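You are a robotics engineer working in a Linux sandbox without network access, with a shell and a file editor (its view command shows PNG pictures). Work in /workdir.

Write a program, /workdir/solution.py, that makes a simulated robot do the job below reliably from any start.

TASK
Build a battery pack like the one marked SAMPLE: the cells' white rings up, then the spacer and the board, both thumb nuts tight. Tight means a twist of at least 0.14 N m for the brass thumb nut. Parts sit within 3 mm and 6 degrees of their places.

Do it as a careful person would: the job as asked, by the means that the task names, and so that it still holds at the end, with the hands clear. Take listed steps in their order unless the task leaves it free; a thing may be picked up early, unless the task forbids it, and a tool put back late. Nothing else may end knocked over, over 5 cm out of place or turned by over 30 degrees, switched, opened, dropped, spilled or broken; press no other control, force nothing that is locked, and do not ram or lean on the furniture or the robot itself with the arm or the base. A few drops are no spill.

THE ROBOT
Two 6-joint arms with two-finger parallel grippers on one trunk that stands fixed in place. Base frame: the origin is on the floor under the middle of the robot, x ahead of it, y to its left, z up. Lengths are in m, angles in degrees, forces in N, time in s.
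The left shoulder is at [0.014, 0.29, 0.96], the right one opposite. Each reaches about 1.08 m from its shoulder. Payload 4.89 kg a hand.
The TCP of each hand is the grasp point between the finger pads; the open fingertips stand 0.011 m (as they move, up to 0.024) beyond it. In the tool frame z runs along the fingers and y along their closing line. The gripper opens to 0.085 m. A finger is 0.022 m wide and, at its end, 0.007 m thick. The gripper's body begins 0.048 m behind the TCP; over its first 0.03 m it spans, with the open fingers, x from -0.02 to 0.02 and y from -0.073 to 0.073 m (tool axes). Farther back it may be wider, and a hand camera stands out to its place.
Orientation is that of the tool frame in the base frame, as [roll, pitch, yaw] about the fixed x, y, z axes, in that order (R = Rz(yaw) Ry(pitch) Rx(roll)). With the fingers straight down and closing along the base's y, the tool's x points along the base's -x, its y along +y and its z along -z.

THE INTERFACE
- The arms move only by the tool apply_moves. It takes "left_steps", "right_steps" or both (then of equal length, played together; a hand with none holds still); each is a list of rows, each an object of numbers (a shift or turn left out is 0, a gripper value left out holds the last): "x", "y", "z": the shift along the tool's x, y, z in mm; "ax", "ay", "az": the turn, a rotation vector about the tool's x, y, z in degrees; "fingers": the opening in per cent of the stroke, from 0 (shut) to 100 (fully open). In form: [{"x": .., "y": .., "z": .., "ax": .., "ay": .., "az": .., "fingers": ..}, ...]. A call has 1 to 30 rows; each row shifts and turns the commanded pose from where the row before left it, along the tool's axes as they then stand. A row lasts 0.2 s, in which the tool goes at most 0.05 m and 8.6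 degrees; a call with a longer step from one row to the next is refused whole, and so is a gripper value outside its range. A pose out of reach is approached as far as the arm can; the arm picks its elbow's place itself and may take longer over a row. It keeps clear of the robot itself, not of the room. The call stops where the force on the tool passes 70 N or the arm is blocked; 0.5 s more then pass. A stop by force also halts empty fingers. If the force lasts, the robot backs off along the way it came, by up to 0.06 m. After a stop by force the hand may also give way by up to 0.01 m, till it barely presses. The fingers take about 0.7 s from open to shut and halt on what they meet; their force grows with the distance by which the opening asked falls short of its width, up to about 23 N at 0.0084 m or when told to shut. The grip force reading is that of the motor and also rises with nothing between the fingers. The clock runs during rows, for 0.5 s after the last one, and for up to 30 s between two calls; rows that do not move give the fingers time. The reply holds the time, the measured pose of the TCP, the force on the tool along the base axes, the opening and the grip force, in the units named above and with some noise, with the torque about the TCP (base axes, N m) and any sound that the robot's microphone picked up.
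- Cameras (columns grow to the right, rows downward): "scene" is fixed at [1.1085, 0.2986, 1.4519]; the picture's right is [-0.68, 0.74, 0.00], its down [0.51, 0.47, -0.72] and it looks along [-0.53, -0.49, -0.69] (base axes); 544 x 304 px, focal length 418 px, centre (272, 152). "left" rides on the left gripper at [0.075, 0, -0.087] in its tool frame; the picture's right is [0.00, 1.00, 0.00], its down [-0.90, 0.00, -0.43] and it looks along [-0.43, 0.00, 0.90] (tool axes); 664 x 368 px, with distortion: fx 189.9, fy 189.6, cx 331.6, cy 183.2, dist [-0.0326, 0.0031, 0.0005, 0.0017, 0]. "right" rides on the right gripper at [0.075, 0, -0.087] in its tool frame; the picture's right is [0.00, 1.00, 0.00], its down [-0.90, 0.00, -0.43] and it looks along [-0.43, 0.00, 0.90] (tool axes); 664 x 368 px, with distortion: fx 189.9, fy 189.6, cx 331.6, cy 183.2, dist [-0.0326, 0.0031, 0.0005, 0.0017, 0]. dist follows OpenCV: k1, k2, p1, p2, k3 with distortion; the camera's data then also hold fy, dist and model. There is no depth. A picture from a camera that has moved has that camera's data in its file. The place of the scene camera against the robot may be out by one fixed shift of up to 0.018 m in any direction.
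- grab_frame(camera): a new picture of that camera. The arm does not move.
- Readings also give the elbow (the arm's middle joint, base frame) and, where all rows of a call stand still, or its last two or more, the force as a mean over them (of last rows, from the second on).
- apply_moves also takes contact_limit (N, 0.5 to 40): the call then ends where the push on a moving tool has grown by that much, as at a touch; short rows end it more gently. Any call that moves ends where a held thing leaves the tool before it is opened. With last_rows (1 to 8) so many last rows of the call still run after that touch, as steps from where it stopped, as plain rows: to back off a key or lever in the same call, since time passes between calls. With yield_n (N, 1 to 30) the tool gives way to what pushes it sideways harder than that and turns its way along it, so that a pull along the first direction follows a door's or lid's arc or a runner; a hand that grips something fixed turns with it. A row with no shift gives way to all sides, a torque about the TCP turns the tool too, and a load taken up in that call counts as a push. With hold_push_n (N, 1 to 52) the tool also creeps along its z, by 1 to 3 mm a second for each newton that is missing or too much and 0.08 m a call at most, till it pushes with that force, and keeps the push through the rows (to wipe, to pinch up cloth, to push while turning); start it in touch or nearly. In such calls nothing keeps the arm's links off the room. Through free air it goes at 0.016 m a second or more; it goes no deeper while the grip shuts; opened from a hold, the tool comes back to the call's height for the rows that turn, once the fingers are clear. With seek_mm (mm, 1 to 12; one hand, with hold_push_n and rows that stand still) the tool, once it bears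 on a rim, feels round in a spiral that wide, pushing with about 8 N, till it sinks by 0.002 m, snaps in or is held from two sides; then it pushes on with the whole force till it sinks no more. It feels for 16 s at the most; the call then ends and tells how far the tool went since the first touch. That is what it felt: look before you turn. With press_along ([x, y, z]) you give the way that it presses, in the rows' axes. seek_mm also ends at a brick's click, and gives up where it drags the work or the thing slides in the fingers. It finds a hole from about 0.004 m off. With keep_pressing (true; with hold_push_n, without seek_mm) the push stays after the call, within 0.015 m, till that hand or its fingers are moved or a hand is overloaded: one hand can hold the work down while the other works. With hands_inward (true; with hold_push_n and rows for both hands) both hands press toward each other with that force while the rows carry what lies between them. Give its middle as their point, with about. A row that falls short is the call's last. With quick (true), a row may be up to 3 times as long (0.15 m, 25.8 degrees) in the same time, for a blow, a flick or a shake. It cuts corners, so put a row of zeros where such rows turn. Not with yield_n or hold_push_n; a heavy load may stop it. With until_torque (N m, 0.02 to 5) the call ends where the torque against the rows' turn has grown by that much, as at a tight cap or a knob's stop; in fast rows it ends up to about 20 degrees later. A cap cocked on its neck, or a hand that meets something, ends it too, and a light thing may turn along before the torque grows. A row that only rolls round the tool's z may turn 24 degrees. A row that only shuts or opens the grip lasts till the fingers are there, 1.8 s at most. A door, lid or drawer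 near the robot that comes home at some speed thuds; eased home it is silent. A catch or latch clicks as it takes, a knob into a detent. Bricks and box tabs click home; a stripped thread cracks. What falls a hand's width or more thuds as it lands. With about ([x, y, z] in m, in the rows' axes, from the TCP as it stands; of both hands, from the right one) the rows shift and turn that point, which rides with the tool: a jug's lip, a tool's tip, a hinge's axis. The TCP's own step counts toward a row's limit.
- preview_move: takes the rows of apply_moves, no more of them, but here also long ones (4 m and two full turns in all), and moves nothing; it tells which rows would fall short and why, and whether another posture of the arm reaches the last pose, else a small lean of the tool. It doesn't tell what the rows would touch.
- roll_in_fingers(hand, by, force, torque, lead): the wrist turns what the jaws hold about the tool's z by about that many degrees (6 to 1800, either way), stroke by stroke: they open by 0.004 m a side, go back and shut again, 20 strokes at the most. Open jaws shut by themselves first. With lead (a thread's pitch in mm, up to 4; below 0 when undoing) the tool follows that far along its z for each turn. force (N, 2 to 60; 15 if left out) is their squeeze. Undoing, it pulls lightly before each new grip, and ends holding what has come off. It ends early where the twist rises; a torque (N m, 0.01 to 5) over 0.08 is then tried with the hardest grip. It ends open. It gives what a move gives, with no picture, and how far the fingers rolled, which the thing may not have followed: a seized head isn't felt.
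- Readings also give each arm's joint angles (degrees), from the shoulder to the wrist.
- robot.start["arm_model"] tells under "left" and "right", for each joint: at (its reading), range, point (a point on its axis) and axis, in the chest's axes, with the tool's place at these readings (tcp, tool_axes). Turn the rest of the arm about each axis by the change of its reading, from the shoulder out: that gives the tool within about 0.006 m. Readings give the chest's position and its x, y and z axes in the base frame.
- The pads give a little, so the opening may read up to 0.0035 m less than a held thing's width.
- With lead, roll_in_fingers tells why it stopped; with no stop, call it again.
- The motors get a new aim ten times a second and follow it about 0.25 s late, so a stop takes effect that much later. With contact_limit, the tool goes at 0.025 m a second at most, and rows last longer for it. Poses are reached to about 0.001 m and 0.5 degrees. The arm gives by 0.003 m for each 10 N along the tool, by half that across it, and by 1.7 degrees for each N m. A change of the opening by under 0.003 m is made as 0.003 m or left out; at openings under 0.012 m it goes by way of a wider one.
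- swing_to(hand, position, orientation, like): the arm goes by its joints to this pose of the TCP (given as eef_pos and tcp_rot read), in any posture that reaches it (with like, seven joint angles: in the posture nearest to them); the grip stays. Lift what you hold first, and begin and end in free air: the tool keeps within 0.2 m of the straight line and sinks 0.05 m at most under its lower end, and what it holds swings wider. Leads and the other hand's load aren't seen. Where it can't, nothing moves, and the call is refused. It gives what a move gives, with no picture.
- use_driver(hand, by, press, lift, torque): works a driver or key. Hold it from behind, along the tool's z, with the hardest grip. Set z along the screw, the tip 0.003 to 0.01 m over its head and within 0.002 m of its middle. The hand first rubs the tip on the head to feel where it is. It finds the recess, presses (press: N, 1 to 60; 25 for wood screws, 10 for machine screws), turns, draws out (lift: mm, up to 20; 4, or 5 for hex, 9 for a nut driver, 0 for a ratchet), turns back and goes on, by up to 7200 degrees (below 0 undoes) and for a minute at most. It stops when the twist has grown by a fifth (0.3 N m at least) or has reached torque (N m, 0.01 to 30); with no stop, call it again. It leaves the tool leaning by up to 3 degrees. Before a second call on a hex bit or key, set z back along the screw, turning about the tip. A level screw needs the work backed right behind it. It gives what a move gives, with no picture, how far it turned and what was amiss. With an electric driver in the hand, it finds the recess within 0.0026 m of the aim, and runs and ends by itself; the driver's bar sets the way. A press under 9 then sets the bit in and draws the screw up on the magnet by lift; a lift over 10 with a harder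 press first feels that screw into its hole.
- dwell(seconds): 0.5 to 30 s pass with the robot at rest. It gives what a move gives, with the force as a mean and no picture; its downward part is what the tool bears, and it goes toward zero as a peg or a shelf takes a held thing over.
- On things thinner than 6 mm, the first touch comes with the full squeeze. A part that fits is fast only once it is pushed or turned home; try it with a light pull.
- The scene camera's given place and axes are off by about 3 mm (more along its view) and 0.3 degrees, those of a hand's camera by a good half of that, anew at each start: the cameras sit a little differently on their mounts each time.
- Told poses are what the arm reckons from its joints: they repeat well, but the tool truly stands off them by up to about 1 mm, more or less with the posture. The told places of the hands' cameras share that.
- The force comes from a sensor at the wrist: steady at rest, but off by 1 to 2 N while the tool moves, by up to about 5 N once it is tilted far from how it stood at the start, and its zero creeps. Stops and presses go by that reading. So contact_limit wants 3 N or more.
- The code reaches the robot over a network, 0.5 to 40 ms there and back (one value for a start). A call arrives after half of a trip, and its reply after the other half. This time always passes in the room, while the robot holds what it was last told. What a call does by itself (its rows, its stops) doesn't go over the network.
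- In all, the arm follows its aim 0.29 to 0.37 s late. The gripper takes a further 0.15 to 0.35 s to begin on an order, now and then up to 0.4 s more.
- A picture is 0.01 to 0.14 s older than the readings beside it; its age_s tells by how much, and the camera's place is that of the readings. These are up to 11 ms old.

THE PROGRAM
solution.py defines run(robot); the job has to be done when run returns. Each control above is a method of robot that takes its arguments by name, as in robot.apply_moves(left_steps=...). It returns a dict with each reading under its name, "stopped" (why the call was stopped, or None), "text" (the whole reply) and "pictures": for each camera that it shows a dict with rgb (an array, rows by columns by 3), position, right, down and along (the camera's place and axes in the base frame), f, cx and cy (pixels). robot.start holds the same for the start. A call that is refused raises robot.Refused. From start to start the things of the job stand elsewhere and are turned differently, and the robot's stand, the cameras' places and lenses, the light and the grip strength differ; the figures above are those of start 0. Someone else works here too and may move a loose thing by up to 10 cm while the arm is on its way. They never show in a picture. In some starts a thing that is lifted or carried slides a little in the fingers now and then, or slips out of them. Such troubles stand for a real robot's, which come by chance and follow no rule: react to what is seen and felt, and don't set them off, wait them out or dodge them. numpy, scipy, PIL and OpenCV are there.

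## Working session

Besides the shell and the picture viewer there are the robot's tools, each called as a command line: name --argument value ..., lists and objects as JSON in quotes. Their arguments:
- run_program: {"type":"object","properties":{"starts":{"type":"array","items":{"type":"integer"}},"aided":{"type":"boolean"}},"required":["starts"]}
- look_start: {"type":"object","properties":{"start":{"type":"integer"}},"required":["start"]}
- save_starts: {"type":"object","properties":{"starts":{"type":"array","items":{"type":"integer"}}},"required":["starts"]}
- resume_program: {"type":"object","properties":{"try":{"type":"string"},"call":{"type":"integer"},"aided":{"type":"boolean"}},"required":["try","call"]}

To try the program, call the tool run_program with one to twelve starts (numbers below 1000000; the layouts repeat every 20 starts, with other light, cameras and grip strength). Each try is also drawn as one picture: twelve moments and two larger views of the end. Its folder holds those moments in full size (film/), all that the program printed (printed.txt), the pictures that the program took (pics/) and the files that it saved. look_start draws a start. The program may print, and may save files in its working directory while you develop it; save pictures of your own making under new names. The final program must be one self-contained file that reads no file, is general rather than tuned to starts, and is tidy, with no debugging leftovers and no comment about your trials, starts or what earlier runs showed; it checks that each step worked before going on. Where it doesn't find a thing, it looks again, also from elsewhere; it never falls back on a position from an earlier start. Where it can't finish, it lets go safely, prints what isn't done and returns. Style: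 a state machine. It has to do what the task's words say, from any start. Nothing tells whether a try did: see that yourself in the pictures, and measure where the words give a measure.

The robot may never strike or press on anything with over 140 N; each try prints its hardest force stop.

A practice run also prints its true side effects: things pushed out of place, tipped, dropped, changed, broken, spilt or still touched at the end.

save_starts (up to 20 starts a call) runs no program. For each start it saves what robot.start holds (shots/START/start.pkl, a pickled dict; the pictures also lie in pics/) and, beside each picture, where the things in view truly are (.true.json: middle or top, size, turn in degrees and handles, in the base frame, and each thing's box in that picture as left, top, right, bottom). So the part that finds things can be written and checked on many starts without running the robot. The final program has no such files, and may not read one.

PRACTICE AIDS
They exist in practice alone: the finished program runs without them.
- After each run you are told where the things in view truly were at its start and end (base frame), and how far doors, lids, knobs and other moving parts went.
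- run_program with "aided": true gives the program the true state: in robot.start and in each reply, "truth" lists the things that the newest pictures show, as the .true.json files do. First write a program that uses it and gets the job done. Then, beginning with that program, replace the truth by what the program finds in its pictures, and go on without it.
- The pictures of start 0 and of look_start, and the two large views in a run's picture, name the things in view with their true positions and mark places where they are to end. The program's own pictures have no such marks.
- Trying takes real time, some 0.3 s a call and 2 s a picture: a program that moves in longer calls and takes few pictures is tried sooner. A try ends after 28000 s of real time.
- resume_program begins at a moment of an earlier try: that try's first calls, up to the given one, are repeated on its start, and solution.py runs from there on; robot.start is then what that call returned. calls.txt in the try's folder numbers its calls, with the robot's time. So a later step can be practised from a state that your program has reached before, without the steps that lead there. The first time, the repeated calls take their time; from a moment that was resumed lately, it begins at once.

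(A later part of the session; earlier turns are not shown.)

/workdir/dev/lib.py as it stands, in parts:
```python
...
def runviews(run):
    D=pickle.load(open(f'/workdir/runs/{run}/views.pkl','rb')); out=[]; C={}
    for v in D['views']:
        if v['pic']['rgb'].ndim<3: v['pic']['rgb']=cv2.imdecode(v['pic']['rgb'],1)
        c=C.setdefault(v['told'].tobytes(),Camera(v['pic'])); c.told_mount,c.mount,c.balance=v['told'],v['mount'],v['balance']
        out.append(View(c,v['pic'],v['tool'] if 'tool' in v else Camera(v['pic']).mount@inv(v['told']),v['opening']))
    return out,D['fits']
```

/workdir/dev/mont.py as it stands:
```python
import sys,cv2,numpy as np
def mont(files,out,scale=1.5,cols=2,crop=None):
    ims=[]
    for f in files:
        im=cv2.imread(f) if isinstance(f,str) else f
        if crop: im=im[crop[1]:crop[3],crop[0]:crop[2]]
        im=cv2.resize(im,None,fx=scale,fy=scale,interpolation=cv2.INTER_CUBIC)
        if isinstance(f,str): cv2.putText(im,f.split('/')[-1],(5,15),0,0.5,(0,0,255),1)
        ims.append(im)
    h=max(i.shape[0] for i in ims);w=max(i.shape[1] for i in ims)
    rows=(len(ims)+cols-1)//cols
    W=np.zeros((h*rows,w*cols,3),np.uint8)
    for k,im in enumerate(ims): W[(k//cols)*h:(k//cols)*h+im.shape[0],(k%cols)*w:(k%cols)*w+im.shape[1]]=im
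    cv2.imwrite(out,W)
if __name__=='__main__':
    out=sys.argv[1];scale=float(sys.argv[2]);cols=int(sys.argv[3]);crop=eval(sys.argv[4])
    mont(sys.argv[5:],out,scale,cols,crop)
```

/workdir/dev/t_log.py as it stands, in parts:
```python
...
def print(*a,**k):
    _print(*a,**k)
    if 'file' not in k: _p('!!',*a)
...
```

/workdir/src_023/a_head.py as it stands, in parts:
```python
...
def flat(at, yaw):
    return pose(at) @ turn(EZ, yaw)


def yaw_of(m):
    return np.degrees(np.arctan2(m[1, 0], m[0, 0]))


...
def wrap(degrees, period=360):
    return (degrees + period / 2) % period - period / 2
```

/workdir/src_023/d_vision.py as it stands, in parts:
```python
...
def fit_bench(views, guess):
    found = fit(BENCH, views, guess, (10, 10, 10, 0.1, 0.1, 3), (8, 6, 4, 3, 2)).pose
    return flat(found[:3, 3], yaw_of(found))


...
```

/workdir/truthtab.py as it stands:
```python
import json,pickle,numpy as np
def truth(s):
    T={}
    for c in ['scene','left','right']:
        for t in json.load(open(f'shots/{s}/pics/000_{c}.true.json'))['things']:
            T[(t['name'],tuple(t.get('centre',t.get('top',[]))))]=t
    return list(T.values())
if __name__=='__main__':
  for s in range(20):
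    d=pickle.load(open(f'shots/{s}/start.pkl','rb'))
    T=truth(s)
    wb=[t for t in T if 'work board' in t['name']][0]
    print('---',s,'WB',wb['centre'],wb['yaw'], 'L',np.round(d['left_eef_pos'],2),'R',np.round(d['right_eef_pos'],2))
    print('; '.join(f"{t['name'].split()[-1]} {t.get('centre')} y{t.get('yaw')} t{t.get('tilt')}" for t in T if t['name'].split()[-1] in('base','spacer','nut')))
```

View /workdir/v/a6.png

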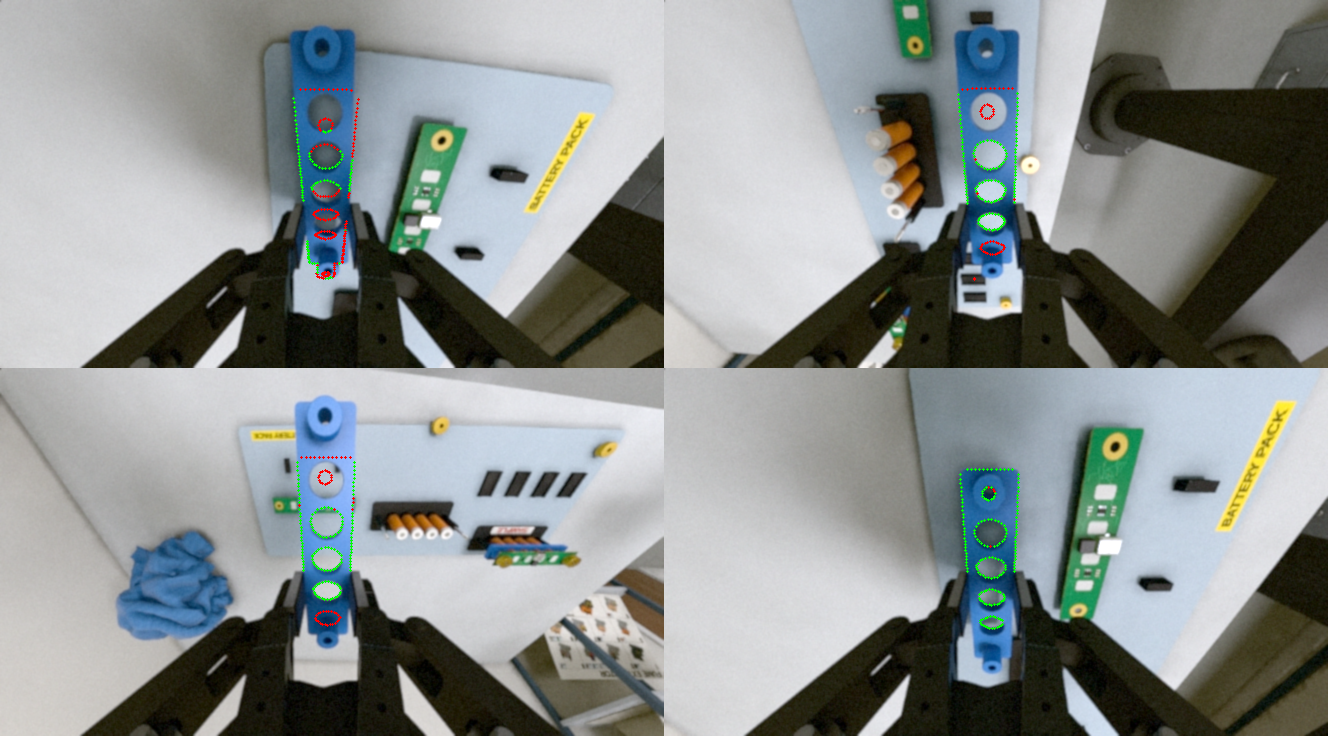

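```bash
cd /workdir; cat > dev/o23.py <<'P'
exec(open('/workdir/dev/lib.py').read())
import os; os.chdir('/workdir')
from truthtab import truth
for d in sorted(glob.glob('runs/02[46]_start*/views.pkl')):
    run=d.split('/')[1]; s=int(run.split('start')[1])%20
    V,F=runviews(run)
    t=[t for t in truth(s) if t['name']=='pack work board'][0]; T=flat([*t['centre'][:2],.748],t['yaw']+90)
    fs=[f for f in F if f[0]=='x']; b=fs[-1][4]; ns=fs[-1][1]
    if len(V)<14: continue
    cal=[f[1] for f in F if f[0] in('sample','board') and len(f[1])==4][:2]
    e=lambda m:np.round(np.r_[(m[:3,3]-T[:3,3])*1e3,wrap(yaw_of(m)-yaw_of(T))],1).tolist()
    r1=fit_bench([V[n] for n in ns],b); r2=fit_bench([V[n] for n in ns+cal[0]+cal[1]],b); r3=fit_bench([V[n] for n in cal[0]+cal[1]],b)
    cz=[f[4][2,3]*1e3-(10 if f[0]=='board' else 0)-748 for f in F if f[0] in('sample','board') and len(f[1])==4][:2]
    print(run,ns,e(b),'|',e(r1),'|',e(r2),'|',e(r3),np.round(cz,1))
P
python3 dev/o23.py
```

```text
024_start200 [3, 4] [-0.7, -0.5, -3.2, 0.1] | [0.1, 0.6, -2.4, 0.1] | [-0.7, 0.6, -0.7, 0.1] | [-0.8, 0.6, -1.2, 0.1] [-1.1 -0. ]
024_start201 [3, 4] [2.2, -2.1, -1.9, -0.1] | [-0.6, 0.0, 0.4, 0.2] | [-0.4, -0.1, -0.1, 0.2] | [-0.4, -0.1, 0.0, 0.2] [ 0.8 -0.1]
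024_start202 [3, 4] [-1.6, 0.1, -0.2, -0.4] | [0.4, 0.2, -0.8, -0.4] | [0.2, -0.0, -0.5, -0.3] | [0.1, -0.0, -0.7, -0.3] [-0.  -0.7]
024_start205 [3, 4] [1.5, -1.7, -1.9, -0.1] | [-0.4, -0.5, 0.2, 0.0] | [-0.0, -0.1, -0.6, -0.0] | [0.1, -0.1, -0.2, -0.0] [-0.2  0.2]
024_start209 [3, 4] [-2.0, 5.4, -3.3, 1.1] | [-0.7, -0.2, -0.5, 0.6] | [0.1, -0.1, -0.6, 0.4] | [0.2, -0.0, -0.1, 0.4] [-0.2  0.8]
024_start210 [3, 4] [-1.9, -2.1, 0.6, 0.5] | [-0.2, 0.3, -2.4, 0.0] | [-0.1, 0.7, -1.8, -0.0] | [-0.0, 0.7, -1.4, -0.1] [0.5 0.2]
024_start216 [3, 4] [1.0, 1.6, -3.4, -0.1] | [0.2, 0.6, -1.4, -0.1] | [0.1, 0.2, -0.8, -0.1] | [0.2, 0.1, -0.6, -0.1] [ 0.3 -0.3]
024_start218 [3, 4] [-1.3, -2.5, -0.1, -0.1] | [0.3, -0.6, 0.9, -0.1] | [0.4, -0.3, 0.1, -0.0] | [0.4, -0.2, 0.1, 0.0] [ 0.5 -0.2]
026_start203 [3, 4] [-1.1, 0.9, -1.6, -0.4] | [0.1, -0.2, -4.0, -0.1] | [-0.4, -0.0, -0.8, -0.0] | [-0.3, 0.0, -0.8, -0.0] [-2.  -0.7]
026_start204 [3, 4] [-1.9, -3.0, -6.6, 0.1] | [-0.6, 0.2, -1.5, 0.2] | [-0.8, -0.2, -0.9, 0.1] | [-0.7, -0.1, -0.4, 0.1] [-0.1  0.1]
026_start206 [3, 4] [0.2, -2.5, -5.3, 0.8] | [-0.1, -0.8, -1.2, 0.5] | [0.0, -0.3, -0.5, 0.4] | [0.1, -0.3, -0.2, 0.4] [ 0.  -0.5]
026_start207 [3, 4] [-0.8, 0.7, -3.3, -0.0] | [0.2, 0.6, -1.3, -0.1] | [-0.1, 0.4, -0.1, -0.0] | [-0.1, 0.4, 0.1, -0.0] [0.7 0. ]
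026_start208 [3, 4] [-1.4, 4.3, -3.3, 0.5] | [-0.7, 0.3, -2.2, 0.5] | [-0.8, 0.4, -1.2, 0.6] | [-0.5, 0.5, -0.5, 0.6] [ 0.4 -0.4]
026_start211 [3, 4] [-1.6, 0.7, -3.9, -0.3] | [-0.6, -0.0, 0.5, -0.3] | [-0.3, -0.2, -0.1, -0.2] | [-0.1, -0.1, 0.4, -0.3] [0.4 0. ]
026_start212 [3, 4] [-3.8, -0.4, 0.1, 0.2] | [-0.8, -0.2, 1.0, 0.2] | [0.2, 0.2, -0.0, 0.0] | [0.2, 0.3, -0.2, 0.1] [1.3 0.9]
026_start213 [3, 4] [-1.8, -2.8, 0.2, -0.2] | [0.2, -0.0, -0.7, -0.2] | [-0.4, -0.3, -0.6, -0.4] | [-0.4, -0.3, -0.5, -0.4] [ 1.2 -0.4]
026_start214 [3, 4] [1.6, -1.5, -0.3, 0.1] | [-0.2, -0.3, 0.3, 0.1] | [0.1, -0.1, -0.6, 0.0] | [-0.0, -0.1, -1.0, 0.1] [0.4 0.2]
026_start215 [3, 4] [2.1, 3.4, -4.4, 0.6] | [0.2, 0.1, -1.2, 0.4] | [-0.3, 0.3, -0.1, 0.4] | [-0.3, 0.3, -0.0, 0.3] [ 0.3 -0.1]
026_start217 [3, 4] [-1.2, -38.1, -4.1, 0.6] | [0.6, -39.8, -3.1, 0.7] | [-0.4, -39.3, -2.2, 0.5] | [-0.3, -43.8, -2.1, 0.5] [-0.2 -1.2]
026_start219 [3, 4] [1.8, -3.1, -3.4, -0.3] | [0.1, -0.3, -0.6, -0.2] | [-0.0, -0.5, -1.0, -0.3] | [-0.1, -0.5, -1.3, -0.3] [ 0.8 -0.8]
```

```bash
cd /workdir && wc -l src/* dev/t_*.py && cat src/a_head.py src/b_shapes.py src/c_parts.py
```

```text
   88 src/a_head.py
  170 src/b_shapes.py
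  280 src/c_parts.py
  234 src/d_vision.py
  236 src/e_arm.py
  180 src/f_room.py
  562 src/g_job.py
   17 dev/t_bench.py
   11 dev/t_check.py
   47 dev/t_collect.py
   19 dev/t_fine.py
   61 dev/t_log.py
    8 dev/t_noroll.py
   24 dev/t_nut9.py
 1937 total
"""Build the battery pack: four cells, spacer, protection board and two thumb nuts."""
import contextlib
import itertools
from functools import cached_property, lru_cache

import cv2
import numpy as np
from scipy.spatial.transform import Rotation

MM = 0.001
EX, EY, EZ = np.eye(3)


# ---------------------------------------------------------------- poses (4 x 4 matrices)

def unit(v):
    return v / np.maximum(np.linalg.norm(v, axis=-1, keepdims=True), 1e-12)


def pose(at=(0, 0, 0), axes=np.eye(3)):
    m = np.eye(4)
    m[:3, :3], m[:3, 3] = axes, at
    return m


def shift(x=0.0, y=0.0, z=0.0):
    return pose((x, y, z))


def turn(axis, degrees):
    return pose(axes=Rotation.from_rotvec(unit(np.asarray(axis, float)) * degrees, degrees=True).as_matrix())


def twist(v):
    """The pose of a shift (m) and a rotation vector (rad)."""
    return pose(v[:3], Rotation.from_rotvec(v[3:]).as_matrix())


def untwist(m):
    return np.r_[m[:3, 3], Rotation.from_matrix(m[:3, :3]).as_rotvec()]


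def inv(m):
    return pose(-m[:3, :3].T @ m[:3, 3], m[:3, :3].T)


def carry(m, points):
    return np.asarray(points) @ m[:3, :3].T + m[:3, 3]


def frame(at, z, x):
    """The pose with this z axis whose x axis lies nearest to x."""
    z = unit(np.asarray(z, float))
    y = unit(np.cross(z, x))
    return pose(at, np.column_stack([np.cross(y, z), y, z]))


def flat(at, yaw):
    return pose(at) @ turn(EZ, yaw)


def yaw_of(m):
    return np.degrees(np.arctan2(m[1, 0], m[0, 0]))


def angle(a, b):
    return np.degrees(np.arccos(np.clip(unit(a) @ unit(b), -1, 1)))


def tilt_of(m):
    return angle(m[:3, 2], EZ)


def apart(a, b):
    """Distance (m) and angle (degrees) between two poses."""
    v = untwist(inv(a) @ b)
    return np.linalg.norm(v[:3]), np.degrees(np.linalg.norm(v[3:]))


def squared(m):
    """The pose turned about its z axis so that its y axis lies nearest to the line on which the jaws close."""
    return frame(m[:3, 3], m[:3, 2], np.cross(EY, m[:3, 2]))


def wrap(degrees, period=360):
    return (degrees + period / 2) % period - period / 2


# ---------------------------------------------------------------- shapes

class Prism:
    """An upright box or cylinder in a part's frame, given in mm; tint is the colour that sets it off."""

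    def __init__(self, x, y, half, z0, z1, tint=None, corner=0.0, bores=()):
        self.at = np.array([x, y]) * MM
        self.round = np.isscalar(half)
        self.half = np.ones(2) * half * MM
        self.z = np.array([z0, z1]) * MM
        self.tint, self.corner, self.bores = tint, corner * MM, bores

    def span(self, eye, rays):
        """Where the rays enter and leave the prism; they miss it where they leave before they enter."""
        rays = np.where(np.abs(rays) < 1e-9, 1e-9, rays)
        low = np.r_[self.at - self.half, self.z[0]]
        high = np.r_[self.at + self.half, self.z[1]]
        a, b = (low - eye) / rays, (high - eye) / rays
        enter, leave = np.minimum(a, b).max(-1), np.maximum(a, b).min(-1)
        if self.round:
            off, run = eye[:2] - self.at, rays[..., :2]
            square = (run ** 2).sum(-1)
            middle = -(run @ off) / square
            chord = middle ** 2 - (off @ off - self.half[0] ** 2) / square
            root = np.sign(chord) * np.sqrt(np.abs(chord))
            enter, leave = np.maximum(enter, middle - root), np.minimum(leave, middle + root)
        return enter, leave

    def first_hit(self, eye, rays):
        enter, leave = self.span(eye, rays)
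        start = enter
        for bore in self.bores:
            a, b = bore.span(eye, rays)
            start = np.where((a <= enter + 1e-6) & (b > enter), b + 1e-6, start)
        return np.where((start < leave) & (leave > 0), start, np.inf)

    def distance(self, points):
        """How far the points are outside the prism; below zero inside it."""
        off = np.abs(points[:, :2] - self.at)
        if self.round:
            side = np.linalg.norm(off, axis=1) - self.half[0]
        else:
            side = np.linalg.norm(np.maximum(off - self.half, 0), axis=1) + np.minimum((off - self.half).max(1), 0)
        up = np.maximum(self.z[0] - points[:, 2], points[:, 2] - self.z[1])
        return np.hypot(np.maximum(side, 0), np.maximum(up, 0)) + np.minimum(np.maximum(side, up), 0)

    def skin(self, pitch):
        """Points all over the prism's surface."""
        low, high = np.r_[self.at - self.half, self.z[0]], np.r_[self.at + self.half, self.z[1]]
        ticks = [np.linspace(a, b, int(np.ceil((b - a) / pitch)) + 1) for a, b in zip(low, high)]
        points = np.stack(np.meshgrid(*ticks), -1).reshape(-1, 3)
        points = points[(np.isclose(points, low) | np.isclose(points, high)).any(1)]
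        if self.round:
            off = points[:, :2] - self.at
            points[:, :2] = self.at + off / np.maximum(np.linalg.norm(off, axis=1, keepdims=True) / self.half[0], 1)
        return points

    def outline(self, pitch):
        """Points and outward normals around the cross-section."""
        if self.round:
            a = np.linspace(0, 2 * np.pi, max(16, int(2 * np.pi * self.half[0] / pitch)), endpoint=False)
            normals = np.column_stack([np.cos(a), np.sin(a)])
            return self.at + normals * self.half[0], normals
        points, normals = [], []
        for n in np.array([[1., 0], [-1, 0], [0, 1], [0, -1]]):
            side = np.abs(n[::-1])
            reach = side @ self.half - self.corner - 1.5 * MM
            s = np.linspace(-reach, reach, max(3, int(2 * reach / pitch)))
            points.append(self.at + n * self.half + np.outer(s, side))
            normals.append(np.tile(n, (len(s), 1)))
        return np.vstack(points), np.vstack(normals)

    def edges(self, eye, pitch, heights=None):
        """Points, tangents and outward directions of the edges that may bound the prism, seen from eye."""
        xy, n = self.outline(pitch)
        found = [(np.c_[xy, np.full(len(xy), z)], np.c_[-n[:, 1], n[:, 0], 0 * n[:, 0]], np.c_[n, 0 * n[:, 0]])
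                 for z in (self.z if heights is None else heights)]
        off = eye[:2] - self.at
        if heights is None and self.round and np.linalg.norm(off) > 1.5 * self.half[0]:
            zs = np.arange(self.z[0] + 1.5 * MM, self.z[1] - 1.4 * MM, pitch)
            for side in (1, -1):
                a = np.arctan2(off[1], off[0]) + side * np.arccos(self.half[0] / np.linalg.norm(off))
                out = np.array([np.cos(a), np.sin(a), 0])
                found.append((np.r_[self.at, 0] + out * self.half[0] + np.outer(zs, EZ),
                              np.tile(EZ, (len(zs), 1)), np.tile(out, (len(zs), 1))))
        return [np.vstack(column) for column in zip(*found)]


class Shape:
    """Solid prisms, and marks that the camera can tell on them: flat patches, or the upper edges of bands."""

    def __init__(self, solids, marks=(), pitch=2.0):
        self.solids, self.marks, self.pitch = solids, marks, pitch * MM
        low = np.min([np.r_[s.at - s.half, s.z[0]] for s in solids], axis=0) / MM
        high = np.max([np.r_[s.at + s.half, s.z[1]] for s in solids], axis=0) / MM
        self.hull = Prism(*(low + high)[:2] / 2, (high - low)[:2] / 2, low[2], high[2])

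    @cached_property
    def skin(self):
        return np.vstack([solid.skin(4 * MM) for solid in self.solids])

    def distance(self, points):
        return np.min([solid.distance(points) for solid in self.solids], axis=0)

    def first_hit(self, eye, rays):
        hits = self.hull.first_hit(eye, rays)
        near = np.isfinite(hits)
        hits[near] = np.min([solid.first_hit(eye, rays[near]) for solid in self.solids], axis=0)
        return hits

    def contour(self, eye, pixel):
        """The outline and the marks' borders seen from eye: points, outward directions and tints."""
        found = []
        for prism in self.solids:
            if prism.tint is None:
                continue
            for source in [prism] + [bore for bore in prism.bores if bore.tint]:
                points, tangents, _ = source.edges(eye, self.pitch, None if source is prism else prism.z)
                rays = points - eye
                across = unit(np.cross(rays, tangents))
                step = across * np.linalg.norm(rays, axis=1, keepdims=True) * pixel
                free = [np.isinf(self.first_hit(eye, rays + step * k)) for k in (0.1, 2, -0.1, -2)]
                ahead, behind = free[0] & free[1] & ~free[2], free[2] & free[3] & ~free[0]
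                keep = ahead | behind
                found.append((points[keep], np.where(ahead[:, None], across, -across)[keep], source.tint))
        for mark in self.marks:
            points, tangents, out = mark.edges(eye, self.pitch * 0.7, mark.z[1:])
            band = mark.z[0] < mark.z[1]
            out = np.tile(EZ, (len(out), 1)) if band else out
            rays = points - eye
            across = unit(np.cross(rays, tangents))
            facing = (across * out).sum(1)
            across *= np.sign(facing)[:, None]
            near = 1 - 1.5 * MM / np.linalg.norm(rays, axis=1)
            keep = np.abs(facing) > 0.3
            for k in (-1.2 * MM, 0, 1.2 * MM):
                keep &= self.first_hit(eye, rays + out * k) > near
            found.append((points[keep], across[keep], mark.tint))
        return (np.vstack([f[0] for f in found]), np.vstack([f[1] for f in found]),
                np.concatenate([[TINT_NAMES.index(f[2])] * len(f[0]) for f in found]).astype(int))


class Thing:
    """A shape at a pose."""

    def __init__(self, shape, where):
        self.shape, self.pose, self.at = shape, where, where[:3, 3]

    @cached_property
    def skin(self):
        return carry(self.pose, self.shape.skin)

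    @property
    def middle(self):
        return carry(self.pose, np.r_[self.shape.hull.at, self.shape.hull.z.mean()])

    def moved(self, by):
        return Thing(self.shape, by @ self.pose)

    def hides(self, eye, points, beyond=1.0):
        """Which rays from eye meet the thing before they have gone that share of the way to the points."""
        back = inv(self.pose)
        return self.shape.first_hit(carry(back, eye), (points - eye) @ back[:3, :3].T) < beyond

    def gap(self, others, enough=0.04):
        """The distance to the nearest of the other things, or enough if that is less."""
        points = carry(inv(self.pose), np.vstack([np.zeros((0, 3))] + [other.skin for other in others]))
        return self.shape.distance(points[self.shape.hull.distance(points) < enough]).min(initial=enough)


# ---------------------------------------------------------------- the parts (mm)

# Mixes of red, green and blue that are higher on a surface than around it.
TINTS = {
    "dark": (-0.33, -0.33, -0.33),
    "bright": (0.33, 0.33, 0.33),
    "blue": (-1.0, 0.0, 0.75),
    "green": (-0.8, 0.9, -0.35),
    "tinned": (0.9, 0.0, 0.1),
    "gold": (1.0, 0.0, -0.2),
    "brass": (0.6, 0.25, -0.85),
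    "orange": (0.9, -0.2, -0.7),
    "slate": (-1.5, 0.0, 1.5),
}
TINT_NAMES = list(TINTS)

# Long parts lie along their x axis; z is up when they sit in the pack.
CUPS = (36, 12, -12, -36)
STUDS = (-62, 62)
PLATE_TOP, CUP_TOP, POST_TOP, CELL_TOP, STUD_TOP = 6, 18, 48, 71, 84
NUT_HOME = 79
PAD_HALF = 11

DOWN = pose(axes=np.diag([-1.0, 1.0, -1.0]))


class Part(Shape):
    """A kind of part.

    paint, half, level: its colour, its half size, and the height of that patch over the work board.
    origin: the height of its origin under that patch. rest: how high its rests carry it.
    width: what the jaws close on.
    mouth, home: how far over its seat it first meets the pack, and where a push (N) leaves it."""

    name = paint = half = level = origin = width = mouth = None
    rest, home, push, round = 0, 0, 10, False
    slack = (10, 10, 8, 12, 8, 8)
    yaws = range(0, 180, 10)

    def guesses(self, patch):
        """The poses that a patch of its paint may stand for."""
        return [patch @ shift(z=-self.origin * MM)]

    def refine(self, where, views, cover):
        return fit(self, views, where, self.slack, cover=cover)

    def study(self, where, views, cover):
        """The fit to several close views."""
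        return self.refine(where, views, cover)

    def pinches(self, where):
        """Ways to grip it, as (cost, pose of the tool with its origin between the fingertips)."""
        raise NotImplementedError

    def lies(self):
        """Ways to lay it down, as turns from its own axes, the best first."""
        return [np.eye(4)]


class Base(Part):
    name, paint, half, level, origin, width = "base", "base", (74, 30), 4, 5, 24

    def __init__(self):
        cups = [Prism(x, 0, 12.2, PLATE_TOP, CUP_TOP, "dark", bores=[Prism(x, 0, 9.8, PLATE_TOP, 20)]) for x in CUPS]
        posts = [Prism(x, 0, 5.6, PLATE_TOP, POST_TOP, "dark") for x in STUDS]
        studs = [Prism(x, 0, 2.5, POST_TOP, STUD_TOP) for x in STUDS]
        feet = [Prism(0, 0, (66, 22), 0, 2.2)]
        super().__init__([Prism(0, 0, (74, 30), 2.2, PLATE_TOP, "dark", corner=5)] + cups + posts + studs + feet,
                         [Prism(x, 0, 4.6, 7, 7, "bright") for x in CUPS])

    def pinches(self, where):
        for yaw, pitch, roll in itertools.product((0, 180), (0, -10, 10, -20, 20), (0, -6, 6)):
            height = PLATE_TOP + 2 + PAD_HALF * np.sin(np.radians(abs(pitch))) + 0.3 * abs(roll)
            yield (abs(pitch) + 3 * abs(roll),
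                   where @ flat((0, 0, height * MM), yaw) @ DOWN @ turn(EY, pitch) @ turn(EX, roll))


class Strip(Part):
    """A long flat part, gripped across; depth is where the fingertips go, from its underside."""

    half, width, depth = (72, 15), 30, None

    def pinches(self, where):
        along = where[:3, 0]
        level = frame(where[:3, 3], EZ - along * along[2], along)
        for yaw, x, pitch in itertools.product((0, 180), (0, -12, 12, -24, 24), (0, -15, 15)):
            height = self.depth - self.half[1] * abs(where[2, 1]) + PAD_HALF * np.sin(np.radians(abs(pitch))) / 2
            yield abs(x) / 2 + 2 * abs(pitch), level @ flat((x * MM, 0, height * MM), yaw) @ DOWN @ turn(EY, pitch)


class Spacer(Strip):
    name, paint, level, origin, depth = "spacer", "spacer", 12, 7, 1
    mouth = STUD_TOP - POST_TOP

    def __init__(self):
        holes = [Prism(x, 0, 10, -1, 9, "blue") for x in CUPS]
        bosses = [Prism(x, 0, 7.2, 8, 23, "blue") for x in STUDS]
        super().__init__([Prism(0, 0, self.half, 0, 8, "blue", corner=1, bores=holes)] + bosses,
                         [Prism(x, 0, 2.9, 23, 23, "dark") for x in STUDS])


class Board(Strip):
    name, paint, level, origin, depth = "board", "board", 12, 2, -2.5
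    rest, mouth, push = 10, STUD_TOP - CELL_TOP, 6

    def __init__(self):
        rings = [Prism(x, 0, 7.1, 2, 2, "gold") for x in STUDS]
        pads = [Prism(x, 0, (4.6, 6.6), 2, 2, "tinned", corner=0.5) for x in (CUPS[0], CUPS[-1])]
        super().__init__([Prism(0, 0, self.half, 0.7, 2, "green"), Prism(0, 0, (7, 16), 2, 8)], rings + pads)


class Sample(Part):
    """The finished pack, known by its board."""

    name, paint, half, level, origin = "sample", "board", (66, 15), CELL_TOP + 2, CELL_TOP + 2
    slack = (10, 10, 8, 0.5, 0.5, 8)

    def __init__(self):
        top = self.level
        pads = [Prism(x, 0, (4.6, 6.6), top, top, "tinned", corner=0.5) for x in (CUPS[0], CUPS[-1])]
        super().__init__([Prism(0, 0, Strip.half, top - 1.3, top, "green"), Prism(0, 0, (7, 16), top, top + 6)]
                         + [Prism(x, 0, 11.5, top, top + 12) for x in STUDS], pads)


class Cell(Part):
    """Its origin is in its middle, the white ring at +z."""

    name, paint, half, level, origin, width = "cell", "cell", (28, 9), 13, 0, 18.4
    rest, mouth, round = 3, CUP_TOP - PLATE_TOP, True
    slack = (6, 6, 6, 8, 8, 0.1)
    radius, end, ring = 9.2, 32.5, 8.5

    def __init__(self):
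        sleeve = self.end - self.ring
        super().__init__([Prism(0, 0, self.radius, -self.end, sleeve, "orange"), Prism(0, 0, self.radius, sleeve, self.end)],
                         [Prism(0, 0, self.radius, 0, sleeve, "orange")], pitch=1.5)

    def guesses(self, patch):
        return [patch @ turn(EY, 90) @ shift(z=self.ring / 2 * MM)]

    def ring_light(self, where, view):
        """How light the picture is where the ring should be."""
        towards = carry(inv(where), view.eye[:3, 3]) * (1, 1, 0)
        spots = unit(towards) * self.radius + np.outer(self.end - self.ring * np.array([0.35, 0.5, 0.65]), EZ)
        return view.colours(view.project(carry(where, spots * MM)))[:, 0].mean()

    def refine(self, where, views, cover):
        turned = where @ shift(z=-self.ring * MM) @ turn(EX, 180)
        fits = [fit(self, views, guess, self.slack, cover=cover) for guess in (where, turned)]
        abeam = min(views, key=lambda view: abs(unit(view.eye[:3, 3] - where[:3, 3]) @ where[:3, 2]))
        return max(fits, key=lambda found: self.ring_light(found.pose, abeam))

    def pinches(self, where):
        axis = where[:3, 2]
        level = frame(where[:3, 3], EZ - axis * axis[2], axis)
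        for yaw, x, pitch in itertools.product((0, 180), (-15, -9, -21), (0, -15, 15)):
            height = -5 + PAD_HALF * np.sin(np.radians(abs(pitch))) / 2
            yield abs(x + 15) + abs(pitch), level @ flat((x * MM, 0, height * MM), yaw) @ DOWN @ turn(EY, pitch)

    def lies(self):
        return [turn(EY, side * slope) for slope in (90, 60, 45) for side in (1, -1)]


class Nut(Part):
    """Its origin is in its middle, the hub at -z."""

    name, paint, half, level, origin, width = "nut", "nut", (9, 9), 6, 3, 21.2
    mouth, home, push, round = STUD_TOP + 6 - NUT_HOME, 5, 5, True
    slack = (5, 5, 6, 15, 15, 0.1)
    yaws = range(0, 90, 45)
    wheel = (-3, 6)

    def __init__(self):
        super().__init__([Prism(0, 0, self.width / 2, *self.wheel, "brass"), Prism(0, 0, 6, -6, self.wheel[0], "brass")],
                         [Prism(0, 0, 2.6, z, z, "dark") for z in (6, -6)], pitch=1.0)

    def guesses(self, patch):
        upright = patch @ shift(z=-self.origin * MM)
        stances = ([(0, 0), (0, 180)] + [(yaw, 30) for yaw in range(0, 360, 90)]
                   + [(yaw, 90) for yaw in range(0, 360, 45)])
        return [upright @ turn(EZ, yaw) @ turn(EY, tilt) for yaw, tilt in stances]

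    def other_way(self, where):
        """The pose with the wheel in the same place and the hub on its other side."""
        return where @ shift(z=sum(self.wheel) * MM) @ turn(EX, 180)

    def hub_down(self, where):
        """The pose with the hub under the wheel. A small tilt shows too poorly to be believed."""
        where = where if where[2, 2] > 0 else self.other_way(where)
        return where if tilt_of(where) > 14 else pose(where[:3, 3])

    def roughness(self, where, view):
        """How unevenly the top face is shaded: it is smooth unless the hub stands on it."""
        ring = Prism(0, 0, 1, 0, 0).outline(MM / 4)[0] / MM
        spots = np.vstack([np.c_[ring * radius, np.full(len(ring), self.wheel[1])] for radius in np.linspace(4.5, 8, 4)])
        light = view.colours(view.project(carry(where, spots * MM)))[:, :2].mean(1)
        return (light - spots @ np.linalg.lstsq(spots, light, rcond=None)[0]).std() / light.mean()

    def refine(self, where, views, cover):
        found = super().refine(where, views, cover)
        if abs(found.pose[2, 2]) > 0.75:
            found.pose = self.hub_down(found.pose)
        return found

    def study(self, where, views, cover):
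        guesses = [where, self.other_way(where)] + self.guesses(pose(where[:3, 3] + self.origin * MM * EZ))
        found = max((fit(self, views, guess, self.slack, (9, 6, 4, 3, 2, 1.5), cover) for guess in guesses),
                    key=lambda each: each.share + 0.02 * abs(each.pose[2, 2]))
        if abs(found.pose[2, 2]) > 0.75:
            found.pose = self.hub_down(found.pose)
            roughness = [self.roughness(found.pose, view) for view in views if view.sees(found.pose[None, :3, 3], cover)[0]]
            if np.median(roughness or [0]) > 0.045:
                found.pose = self.other_way(found.pose)
        return found

    def pinches(self, where):
        tilt, middle = tilt_of(where), carry(where, EZ * np.mean(self.wheel) * MM)
        if tilt < 8:
            stances = [(abs(pitch), yaw, pitch) for yaw in range(0, 360, 15) for pitch in (0, -12, 12, -24, 24)]
        else:
            way = np.degrees(np.arctan2(where[1, 2], where[0, 2]))
            yaws = [way] if tilt < 170 else range(0, 360, 30)
            leans = [lean for lean in (tilt, 50, 40, 30, 15, 0) if lean <= min(tilt, 50)]
            stances = [(min(tilt, 50) - lean, yaw + 90 - 90 * side, side * lean)
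                       for yaw in yaws for lean in leans for side in (1, -1)]
        lowest = Thing(self, where).skin[:, 2].min()
        for cost, yaw, pitch in stances:
            # Leaning pads slide up along their width till their lower corner is off the ground.
            pinch = flat(middle, yaw) @ DOWN @ turn(EY, pitch) @ shift(z=(3.5 if tilt < 8 else 5.5) * MM)
            slope = pinch[2, 0]
            short = max(0.0, lowest + 1.2 * MM - pinch[2, 3] + PAD_HALF * MM * abs(slope))
            aside = np.clip(short / slope, -7 * MM, 7 * MM) if pitch else 0.0
            yield cost, shift(z=short - aside * slope) @ pinch @ shift(aside)

    def lies(self):
        """Up to 60 degrees it falls onto its hub; one that lies upside down is first stood on its rim."""
        return [turn(EY, side * slope) for slope in (0, 15, 30, 45, 60, 90, 100, 108) for side in (1, -1)]


BASE, SPACER, BOARD, SAMPLE, CELL, NUT = Base(), Spacer(), Board(), Sample(), Cell(), Nut()
NUT_TRAVEL = Shape([Prism(0, 0, 13, -6, 8 + NUT.home)])
PACK = Shape([Prism(0, 0, (75, 31), 0, 8), Prism(0, 0, (74, 16), 8, 87)])

# The places of the parts on the base, in the order of the work.
SEATS = ([Thing(CELL, shift(x * MM, 0, (PLATE_TOP + CELL.end) * MM)) for x in CUPS]
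         + [Thing(SPACER, shift(z=POST_TOP * MM)), Thing(BOARD, shift(z=CELL_TOP * MM))]
         + [Thing(NUT, shift(x * MM, 0, NUT_HOME * MM)) for x in STUDS])

# The work board: x points away from the robot, z = 0 is its top.
BENCH_HALF, BENCH_THICK = (120, 300), 8
BENCH = Shape([Prism(0, 0, BENCH_HALF, -BENCH_THICK, 0, "slate", corner=12)], pitch=6.0)
BENCH_RESTS = Shape([Prism(x, y, (11, 4), 0, 10) for x in (-66, 0) for y in (-229, -151)]
                    + [Prism(-35, y, (20, 11), 0, 4) for y in (110, 160, 210, 260)])


def fingertip(opening):
    """How far the fingertips stand beyond the TCP."""
    return np.interp(opening, (0.018, 0.03, 0.045, 0.06, 0.075, 0.085), (24.3, 23.6, 22.0, 19.3, 15.0, 11.0)) * MM


def hand_front(opening):
    """What the hand hides from its camera, in the tool frame."""
    half, tip = opening / MM / 2, fingertip(opening) / MM
    inner = min(half, 11)
    return Shape([Prism(0, side * (half + 5.5), (11.5, 6), tip - 40, tip + 0.5) for side in (1, -1)]
                 + [Prism(0, side * (inner + 75) / 2, (20, (75 - inner) / 2), -80, tip - 35) for side in (1, -1)]
                 + [Prism(0, 0, (22, 45), -80, -46)])


@lru_cache(maxsize=32)
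def hand_body(opening):
    """The fingers, their links, the gripper's body and the camera, in the tool frame."""
    half, tip = opening / MM / 2, fingertip(opening) / MM
    links = ((PAD_HALF, 7.5, 14, 0), (PAD_HALF, 13, 38, 14), (20, 30, 55, 38))
    fingers = [Prism(0, side * (half + thick / 2), (wide, thick / 2), tip - back, tip - front)
               for side in (1, -1) for wide, thick, back, front in links]
    return Shape(fingers + [Prism(0, 0, (20, 73), -80, -30), Prism(0, 0, 42, -260, -80),
                            Prism(-42, 0, (13, 18), -115, -80), Prism(70, 0, (28, 15), -115, -82)])
```

```bash
cd /workdir && cat src/d_vision.py
```

```text
# ---------------------------------------------------------------- pictures and model fitting

# Shares of a contour that the pictures have to bear out.
SURE, LIKELY, DOUBTFUL = 0.85, 0.68, 0.5


class View:
    """One picture; that of a hand camera comes with the pose of the tool and the opening at that time."""

    def __init__(self, camera, picture, tool=np.eye(4), opening=None):
        self.camera, self.tool = camera, tool
        self.blinds = [] if opening is None else [Thing(hand_front(opening), self.tool)]
        rgb = picture["rgb"].astype(np.float32) * camera.balance
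        self.rgb = cv2.GaussianBlur(rgb / max(np.percentile(rgb[:240:4, ::4].mean(2), 80), 20.0), (0, 0), 0.6)

    @property
    def eye(self):
        return self.tool @ self.camera.mount

    def project(self, points):
        return self.camera.project(carry(inv(self.eye), points))

    def sees(self, points, cover=()):
        """Which points lie in the picture and are not behind the hand, its load or the things in cover."""
        local = carry(inv(self.eye), points)
        uv = self.camera.project(local)
        seen = ((local[..., 2] > 0.02) & (np.abs(local[..., :2]).max(-1) < 2.3 * local[..., 2])
                & (uv > 3).all(-1) & (uv < np.array(self.rgb.shape[1::-1]) - 4).all(-1))
        for thing in [*self.blinds, *cover]:
            seen[seen] = ~thing.hides(self.eye[:3, 3], points[seen])
        return seen

    def colours(self, uv):
        grid = np.asarray(uv, np.float32)
        grid = grid if grid.ndim == 3 else grid[:, None]
        return cv2.remap(self.rgb, grid[..., 0], grid[..., 1], cv2.INTER_CUBIC,
                         borderMode=cv2.BORDER_REPLICATE).reshape(np.shape(uv)[:-1] + (3,))


class Camera:
    """A camera: its lens, its white balance and its place on the tool (or in the room)."""

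    def __init__(self, picture, tool=np.eye(4)):
        self.focal = np.array([picture["f"], picture.get("fy", picture["f"])])
        self.centre = np.array([picture["cx"], picture["cy"]])
        self.distortion = np.array(picture.get("dist", np.zeros(5)), float)
        axes = np.column_stack([picture["right"], picture["down"], picture["along"]])
        self.told_mount = inv(tool) @ pose(picture["position"], Rotation.from_matrix(axes).as_matrix())
        self.mount = self.told_mount.copy()
        lit = picture["rgb"].reshape(-1, 3).astype(np.float32)
        lit = lit[lit.mean(1) > max(np.percentile(lit.mean(1), 40), 1)]
        self.balance = 1 / np.median(lit / lit.mean(1, keepdims=True), axis=0)

    def project(self, local):
        depth = np.maximum(local[..., 2], 1e-3)
        x, y = local[..., 0] / depth, local[..., 1] / depth
        k1, k2, p1, p2, k3 = self.distortion
        r = x * x + y * y
        gain = 1 + r * (k1 + r * (k2 + r * k3))
        bent = np.stack([x * gain + 2 * p1 * x * y + p2 * (r + 2 * x * x),
                         y * gain + p1 * (r + 2 * y * y) + 2 * p2 * x * y], -1)
        return bent * self.focal + self.centre


def find_edges(view, shape, where, reach, cover=()):
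    """Search the picture across the shape's contour, up to reach pixels either way.

    Gives the contour's points in view, their pixels on the picture's edges, the normals, the tints and
    which of them were found. cover lists things that may stand in the way."""
    eye = view.eye[:3, 3]
    points, out, tints = shape.contour(carry(inv(where), eye), 1 / view.camera.focal[0])
    world, outward = carry(where, points), out @ where[:3, :3].T
    margin = outward * np.linalg.norm(world - eye, axis=1, keepdims=True) * 2 / view.camera.focal[0]
    keep = view.sees(world + margin, cover) & view.sees(world - margin, cover)
    points, world, outward, tints = points[keep], world[keep], outward[keep], tints[keep]
    if len(points) == 0:
        return points, np.zeros((0, 2)), np.zeros((0, 2)), tints, np.zeros(0, bool)
    uv = view.project(world)
    tangent = unit(view.project(world + unit(np.cross(world - eye, outward)) * 0.2 * MM) - uv)
    normal = np.column_stack([-tangent[:, 1], tangent[:, 0]])
    normal *= np.sign(((view.project(world + outward * 0.2 * MM) - uv) * normal).sum(1))[:, None]
    steps = np.arange(-reach - 1.5, reach + 1.51, 0.5)
    line = uv[:, None] + steps[None, :, None] * normal[:, None]
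    colours = sum(view.colours(line + tangent[:, None] * k) for k in (-1, 0, 1)) / 3
    profile = (colours * np.array(list(TINTS.values()))[tints][:, None]).sum(2)
    fall = profile[:, :-4] - profile[:, 4:]
    steps = steps[2:-2]
    peak = (fall[:, 1:-1] >= fall[:, :-2]) & (fall[:, 1:-1] > fall[:, 2:])
    best = np.argmax(peak * fall[:, 1:-1] * np.exp(-0.3 * (steps[1:-1] / reach) ** 2), axis=1) + 1
    row = np.arange(len(best))
    a, b, c = fall[row, best - 1], fall[row, best], fall[row, best + 1]
    found = peak[row, best - 1] & (b > 0.05)
    offset = steps[best] + 0.25 * (a - c) / np.minimum(a - 2 * b + c, -1e-9) * found
    return points, uv + normal * offset[:, None], normal, tints, found


class Fit:
    """A fitted pose, with the share of the contour that the pictures bear out and its count of points."""

    def __init__(self, where, share, count):
        self.pose, self.share, self.count = where, share, count


def fit(shape, views, guess, slack, reaches=(6, 4, 3, 2, 1.5), cover=(), mount_slack=None, prior=None):
    """Fit the shape's pose to the views.

    slack: how far the pose may stand from prior (or guess), as three mm and three degrees in the shape's axes.
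    With mount_slack (mm, degrees) the camera's place on the tool is fitted as well."""
    prior = guess if prior is None else prior
    camera = views[0].camera
    sigma = np.r_[np.array(slack[:3]) * MM, np.radians(slack[3:]), np.full(len(TINTS), 0.25)]
    state = np.r_[untwist(inv(prior) @ guess), np.zeros(len(TINTS))]
    if mount_slack:
        sigma = np.r_[sigma, np.full(3, mount_slack[0] * MM), np.full(3, np.radians(mount_slack[1]))]
        state = np.r_[state, untwist(inv(camera.told_mount) @ camera.mount)]

    def misses(x, edges):
        where = prior @ twist(x[:6])
        if mount_slack:
            camera.mount = camera.told_mount @ twist(x[-6:])
        return np.concatenate([((view.project(carry(where, points)) - uv) * normal).sum(1) + x[6:][tints]
                               for view, (points, uv, normal, tints, _) in zip(views, edges)])

    for reach in reaches:
        edges = [find_edges(view, shape, prior @ twist(state[:6]), reach, cover) for view in views]
        found = np.concatenate([e[4] for e in edges])
        if found.sum() < 8:
            return Fit(guess, 0.0, 0)
        miss = misses(state, edges)
        slopes = np.column_stack([(misses(state + step, edges) - miss) / 1e-5 for step in np.eye(len(state)) * 1e-5])
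        change = np.zeros(len(state))
        for scale in np.geomspace(reach, max(0.25 * reach, 0.35), 6):
            weight = found / (1 + ((miss + slopes @ change) / scale) ** 2) ** 2 / (0.25 * reach + 0.6) ** 2
            normal = (slopes.T * weight) @ slopes + np.diag(sigma ** -2)
            change = -np.linalg.solve(normal, (slopes.T * weight) @ miss + state / sigma ** 2)
        state = state + change
        miss = misses(state, edges)
    good = found & (np.abs(miss) < 0.8 * len({view.camera for view in views}))
    return Fit(prior @ twist(state[:6]), good.mean(), int(good.sum()))


# ---------------------------------------------------------------- finding things

def paints(rgb):
    """Which pixels have the colour of which thing."""
    light = rgb.mean(-1)
    r, g, b = np.moveaxis(rgb / (3 * np.maximum(light, 0.02)[..., None]), -1, 0)
    lit = light > 0.16
    neutral = (light > 0.45) & (np.abs(g - 0.333) < 0.02)
    return {
        "bench": neutral & (b - r > 0.032) & (b - r < 0.12),
        "table": neutral & (np.abs(b - r) <= 0.032),
        "base": (light < 0.36) & (np.ptp(rgb, axis=-1) < 0.14),
        "spacer": lit & (b > 0.43) & (r < 0.26) & (g < 0.38),
        "board": lit & (g > 0.39) & (g - r > 0.08) & (g - b > 0.06),
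        "cell": lit & (r > 0.44) & (r - g > 0.75 * (g - b)) & (r - g > 0.13),
        "nut": lit & (g - b > 0.04) & (r >= g) & (r - g <= 0.75 * (g - b)),
    }


class Plan:
    """A view laid out on a level plane: masks of the paints over a grid in the plane's own x and y."""

    def __init__(self, view, plane, half, cell, cover=()):
        self.plane = plane
        xs, ys = (np.arange(-h, h + cell / 2, cell) for h in half)
        self.grid = np.stack(np.meshgrid(xs, ys, [0.0], indexing="ij"), -1)[:, :, 0]
        self.cell, self.points = cell, carry(plane, self.grid)
        self.seen = view.sees(self.points)
        for thing in cover:
            self.seen &= ~thing.hides(view.eye[:3, 3], self.points, np.inf)
        colours = view.colours(np.clip(view.project(self.points), -5, 5000))
        self.masks = {name: mask & self.seen for name, mask in paints(colours).items()}

    def patches(self, paint, half, least, yaws=range(0, 180, 10), most=8):
        """Poses of the best-matching patches of that paint and half size (mm), the best first."""
        mask = self.masks[paint].astype(np.float32)
        rim = 8
        size = int((np.hypot(*half) + 2 * rim) * MM / self.cell)
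        x, y = np.mgrid[-size:size + 1, -size:size + 1] * self.cell / MM
        scores = []
        for yaw in np.radians(yaws):
            out = np.maximum(np.abs(x * np.cos(yaw) + y * np.sin(yaw)) - half[0],
                             np.abs(y * np.cos(yaw) - x * np.sin(yaw)) - half[1])
            inner, border = out <= 0, (out > 2) & (out <= 2 + rim)
            kernel = (inner / inner.sum() - border / border.sum()).astype(np.float32)
            scores.append(cv2.filter2D(mask, -1, kernel, borderType=cv2.BORDER_CONSTANT))
        best, which = np.max(scores, axis=0), np.argmax(scores, axis=0)
        found = []
        while len(found) < most and best.max() > least:
            peak = np.unravel_index(best.argmax(), best.shape)
            place = flat(self.grid[peak], yaws[which[peak]])
            found.append(self.plane @ place)
            best[(np.abs(carry(inv(place), self.grid)[..., :2]) < np.array(half) * 1.7 * MM).all(-1)] = 0
        return found


def find_bench(views, around, heights):
    """The work board's pose: its height is that at which the views agree on its outline."""
    best = (0.0, None)
    for height in heights:
        plans = [Plan(view, shift(*around, height), (0.4, 0.6), 6 * MM) for view in views]
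        bench, table = (sum(plan.masks[name].astype(int) for plan in plans) for name in ("bench", "table"))
        agreement = (bench * (bench - 1)).sum() / ((bench * (bench - 1 + 2 * table)).sum() + 500)
        if agreement > best[0]:
            plans[0].masks["bench"] = bench > table
            best = (agreement, plans[0])
    if best[1] is None:
        return None
    found = best[1].patches("bench", BENCH_HALF, 0.3, yaws=range(-45, 46, 3), most=1)
    return found[0] if found else None


def fit_bench(views, guess):
    found = fit(BENCH, views, guess, (10, 10, 10, 0.1, 0.1, 3), (8, 6, 4, 3, 2)).pose
    return flat(found[:3, 3], yaw_of(found))


def find_part(part, view, plane, half, cover):
    """Fits of this kind of part where the view shows its paint, within half (m) of the plane's origin."""
    plan = Plan(view, plane @ shift(z=part.level * MM), half, 2 * MM, cover)
    found = []
    for patch in plan.patches(part.paint, part.half, 0.25, part.yaws):
        if any(Thing(part, other.pose).hides(view.eye[:3, 3], patch[None, :3, 3], np.inf)[0] for other in found):
            continue
        best = Fit(patch, 0.0, 0)
        for guess in part.guesses(patch):
            if best.share < SURE:
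                best = max(best, fit(part, [view], guess, part.slack, (9, 6, 4, 3, 2), cover), key=lambda f: f.share)
        if best.share > DOUBTFUL and best.count > 30:
            found.append(part.refine(best.pose, [view], cover))
    return found
```

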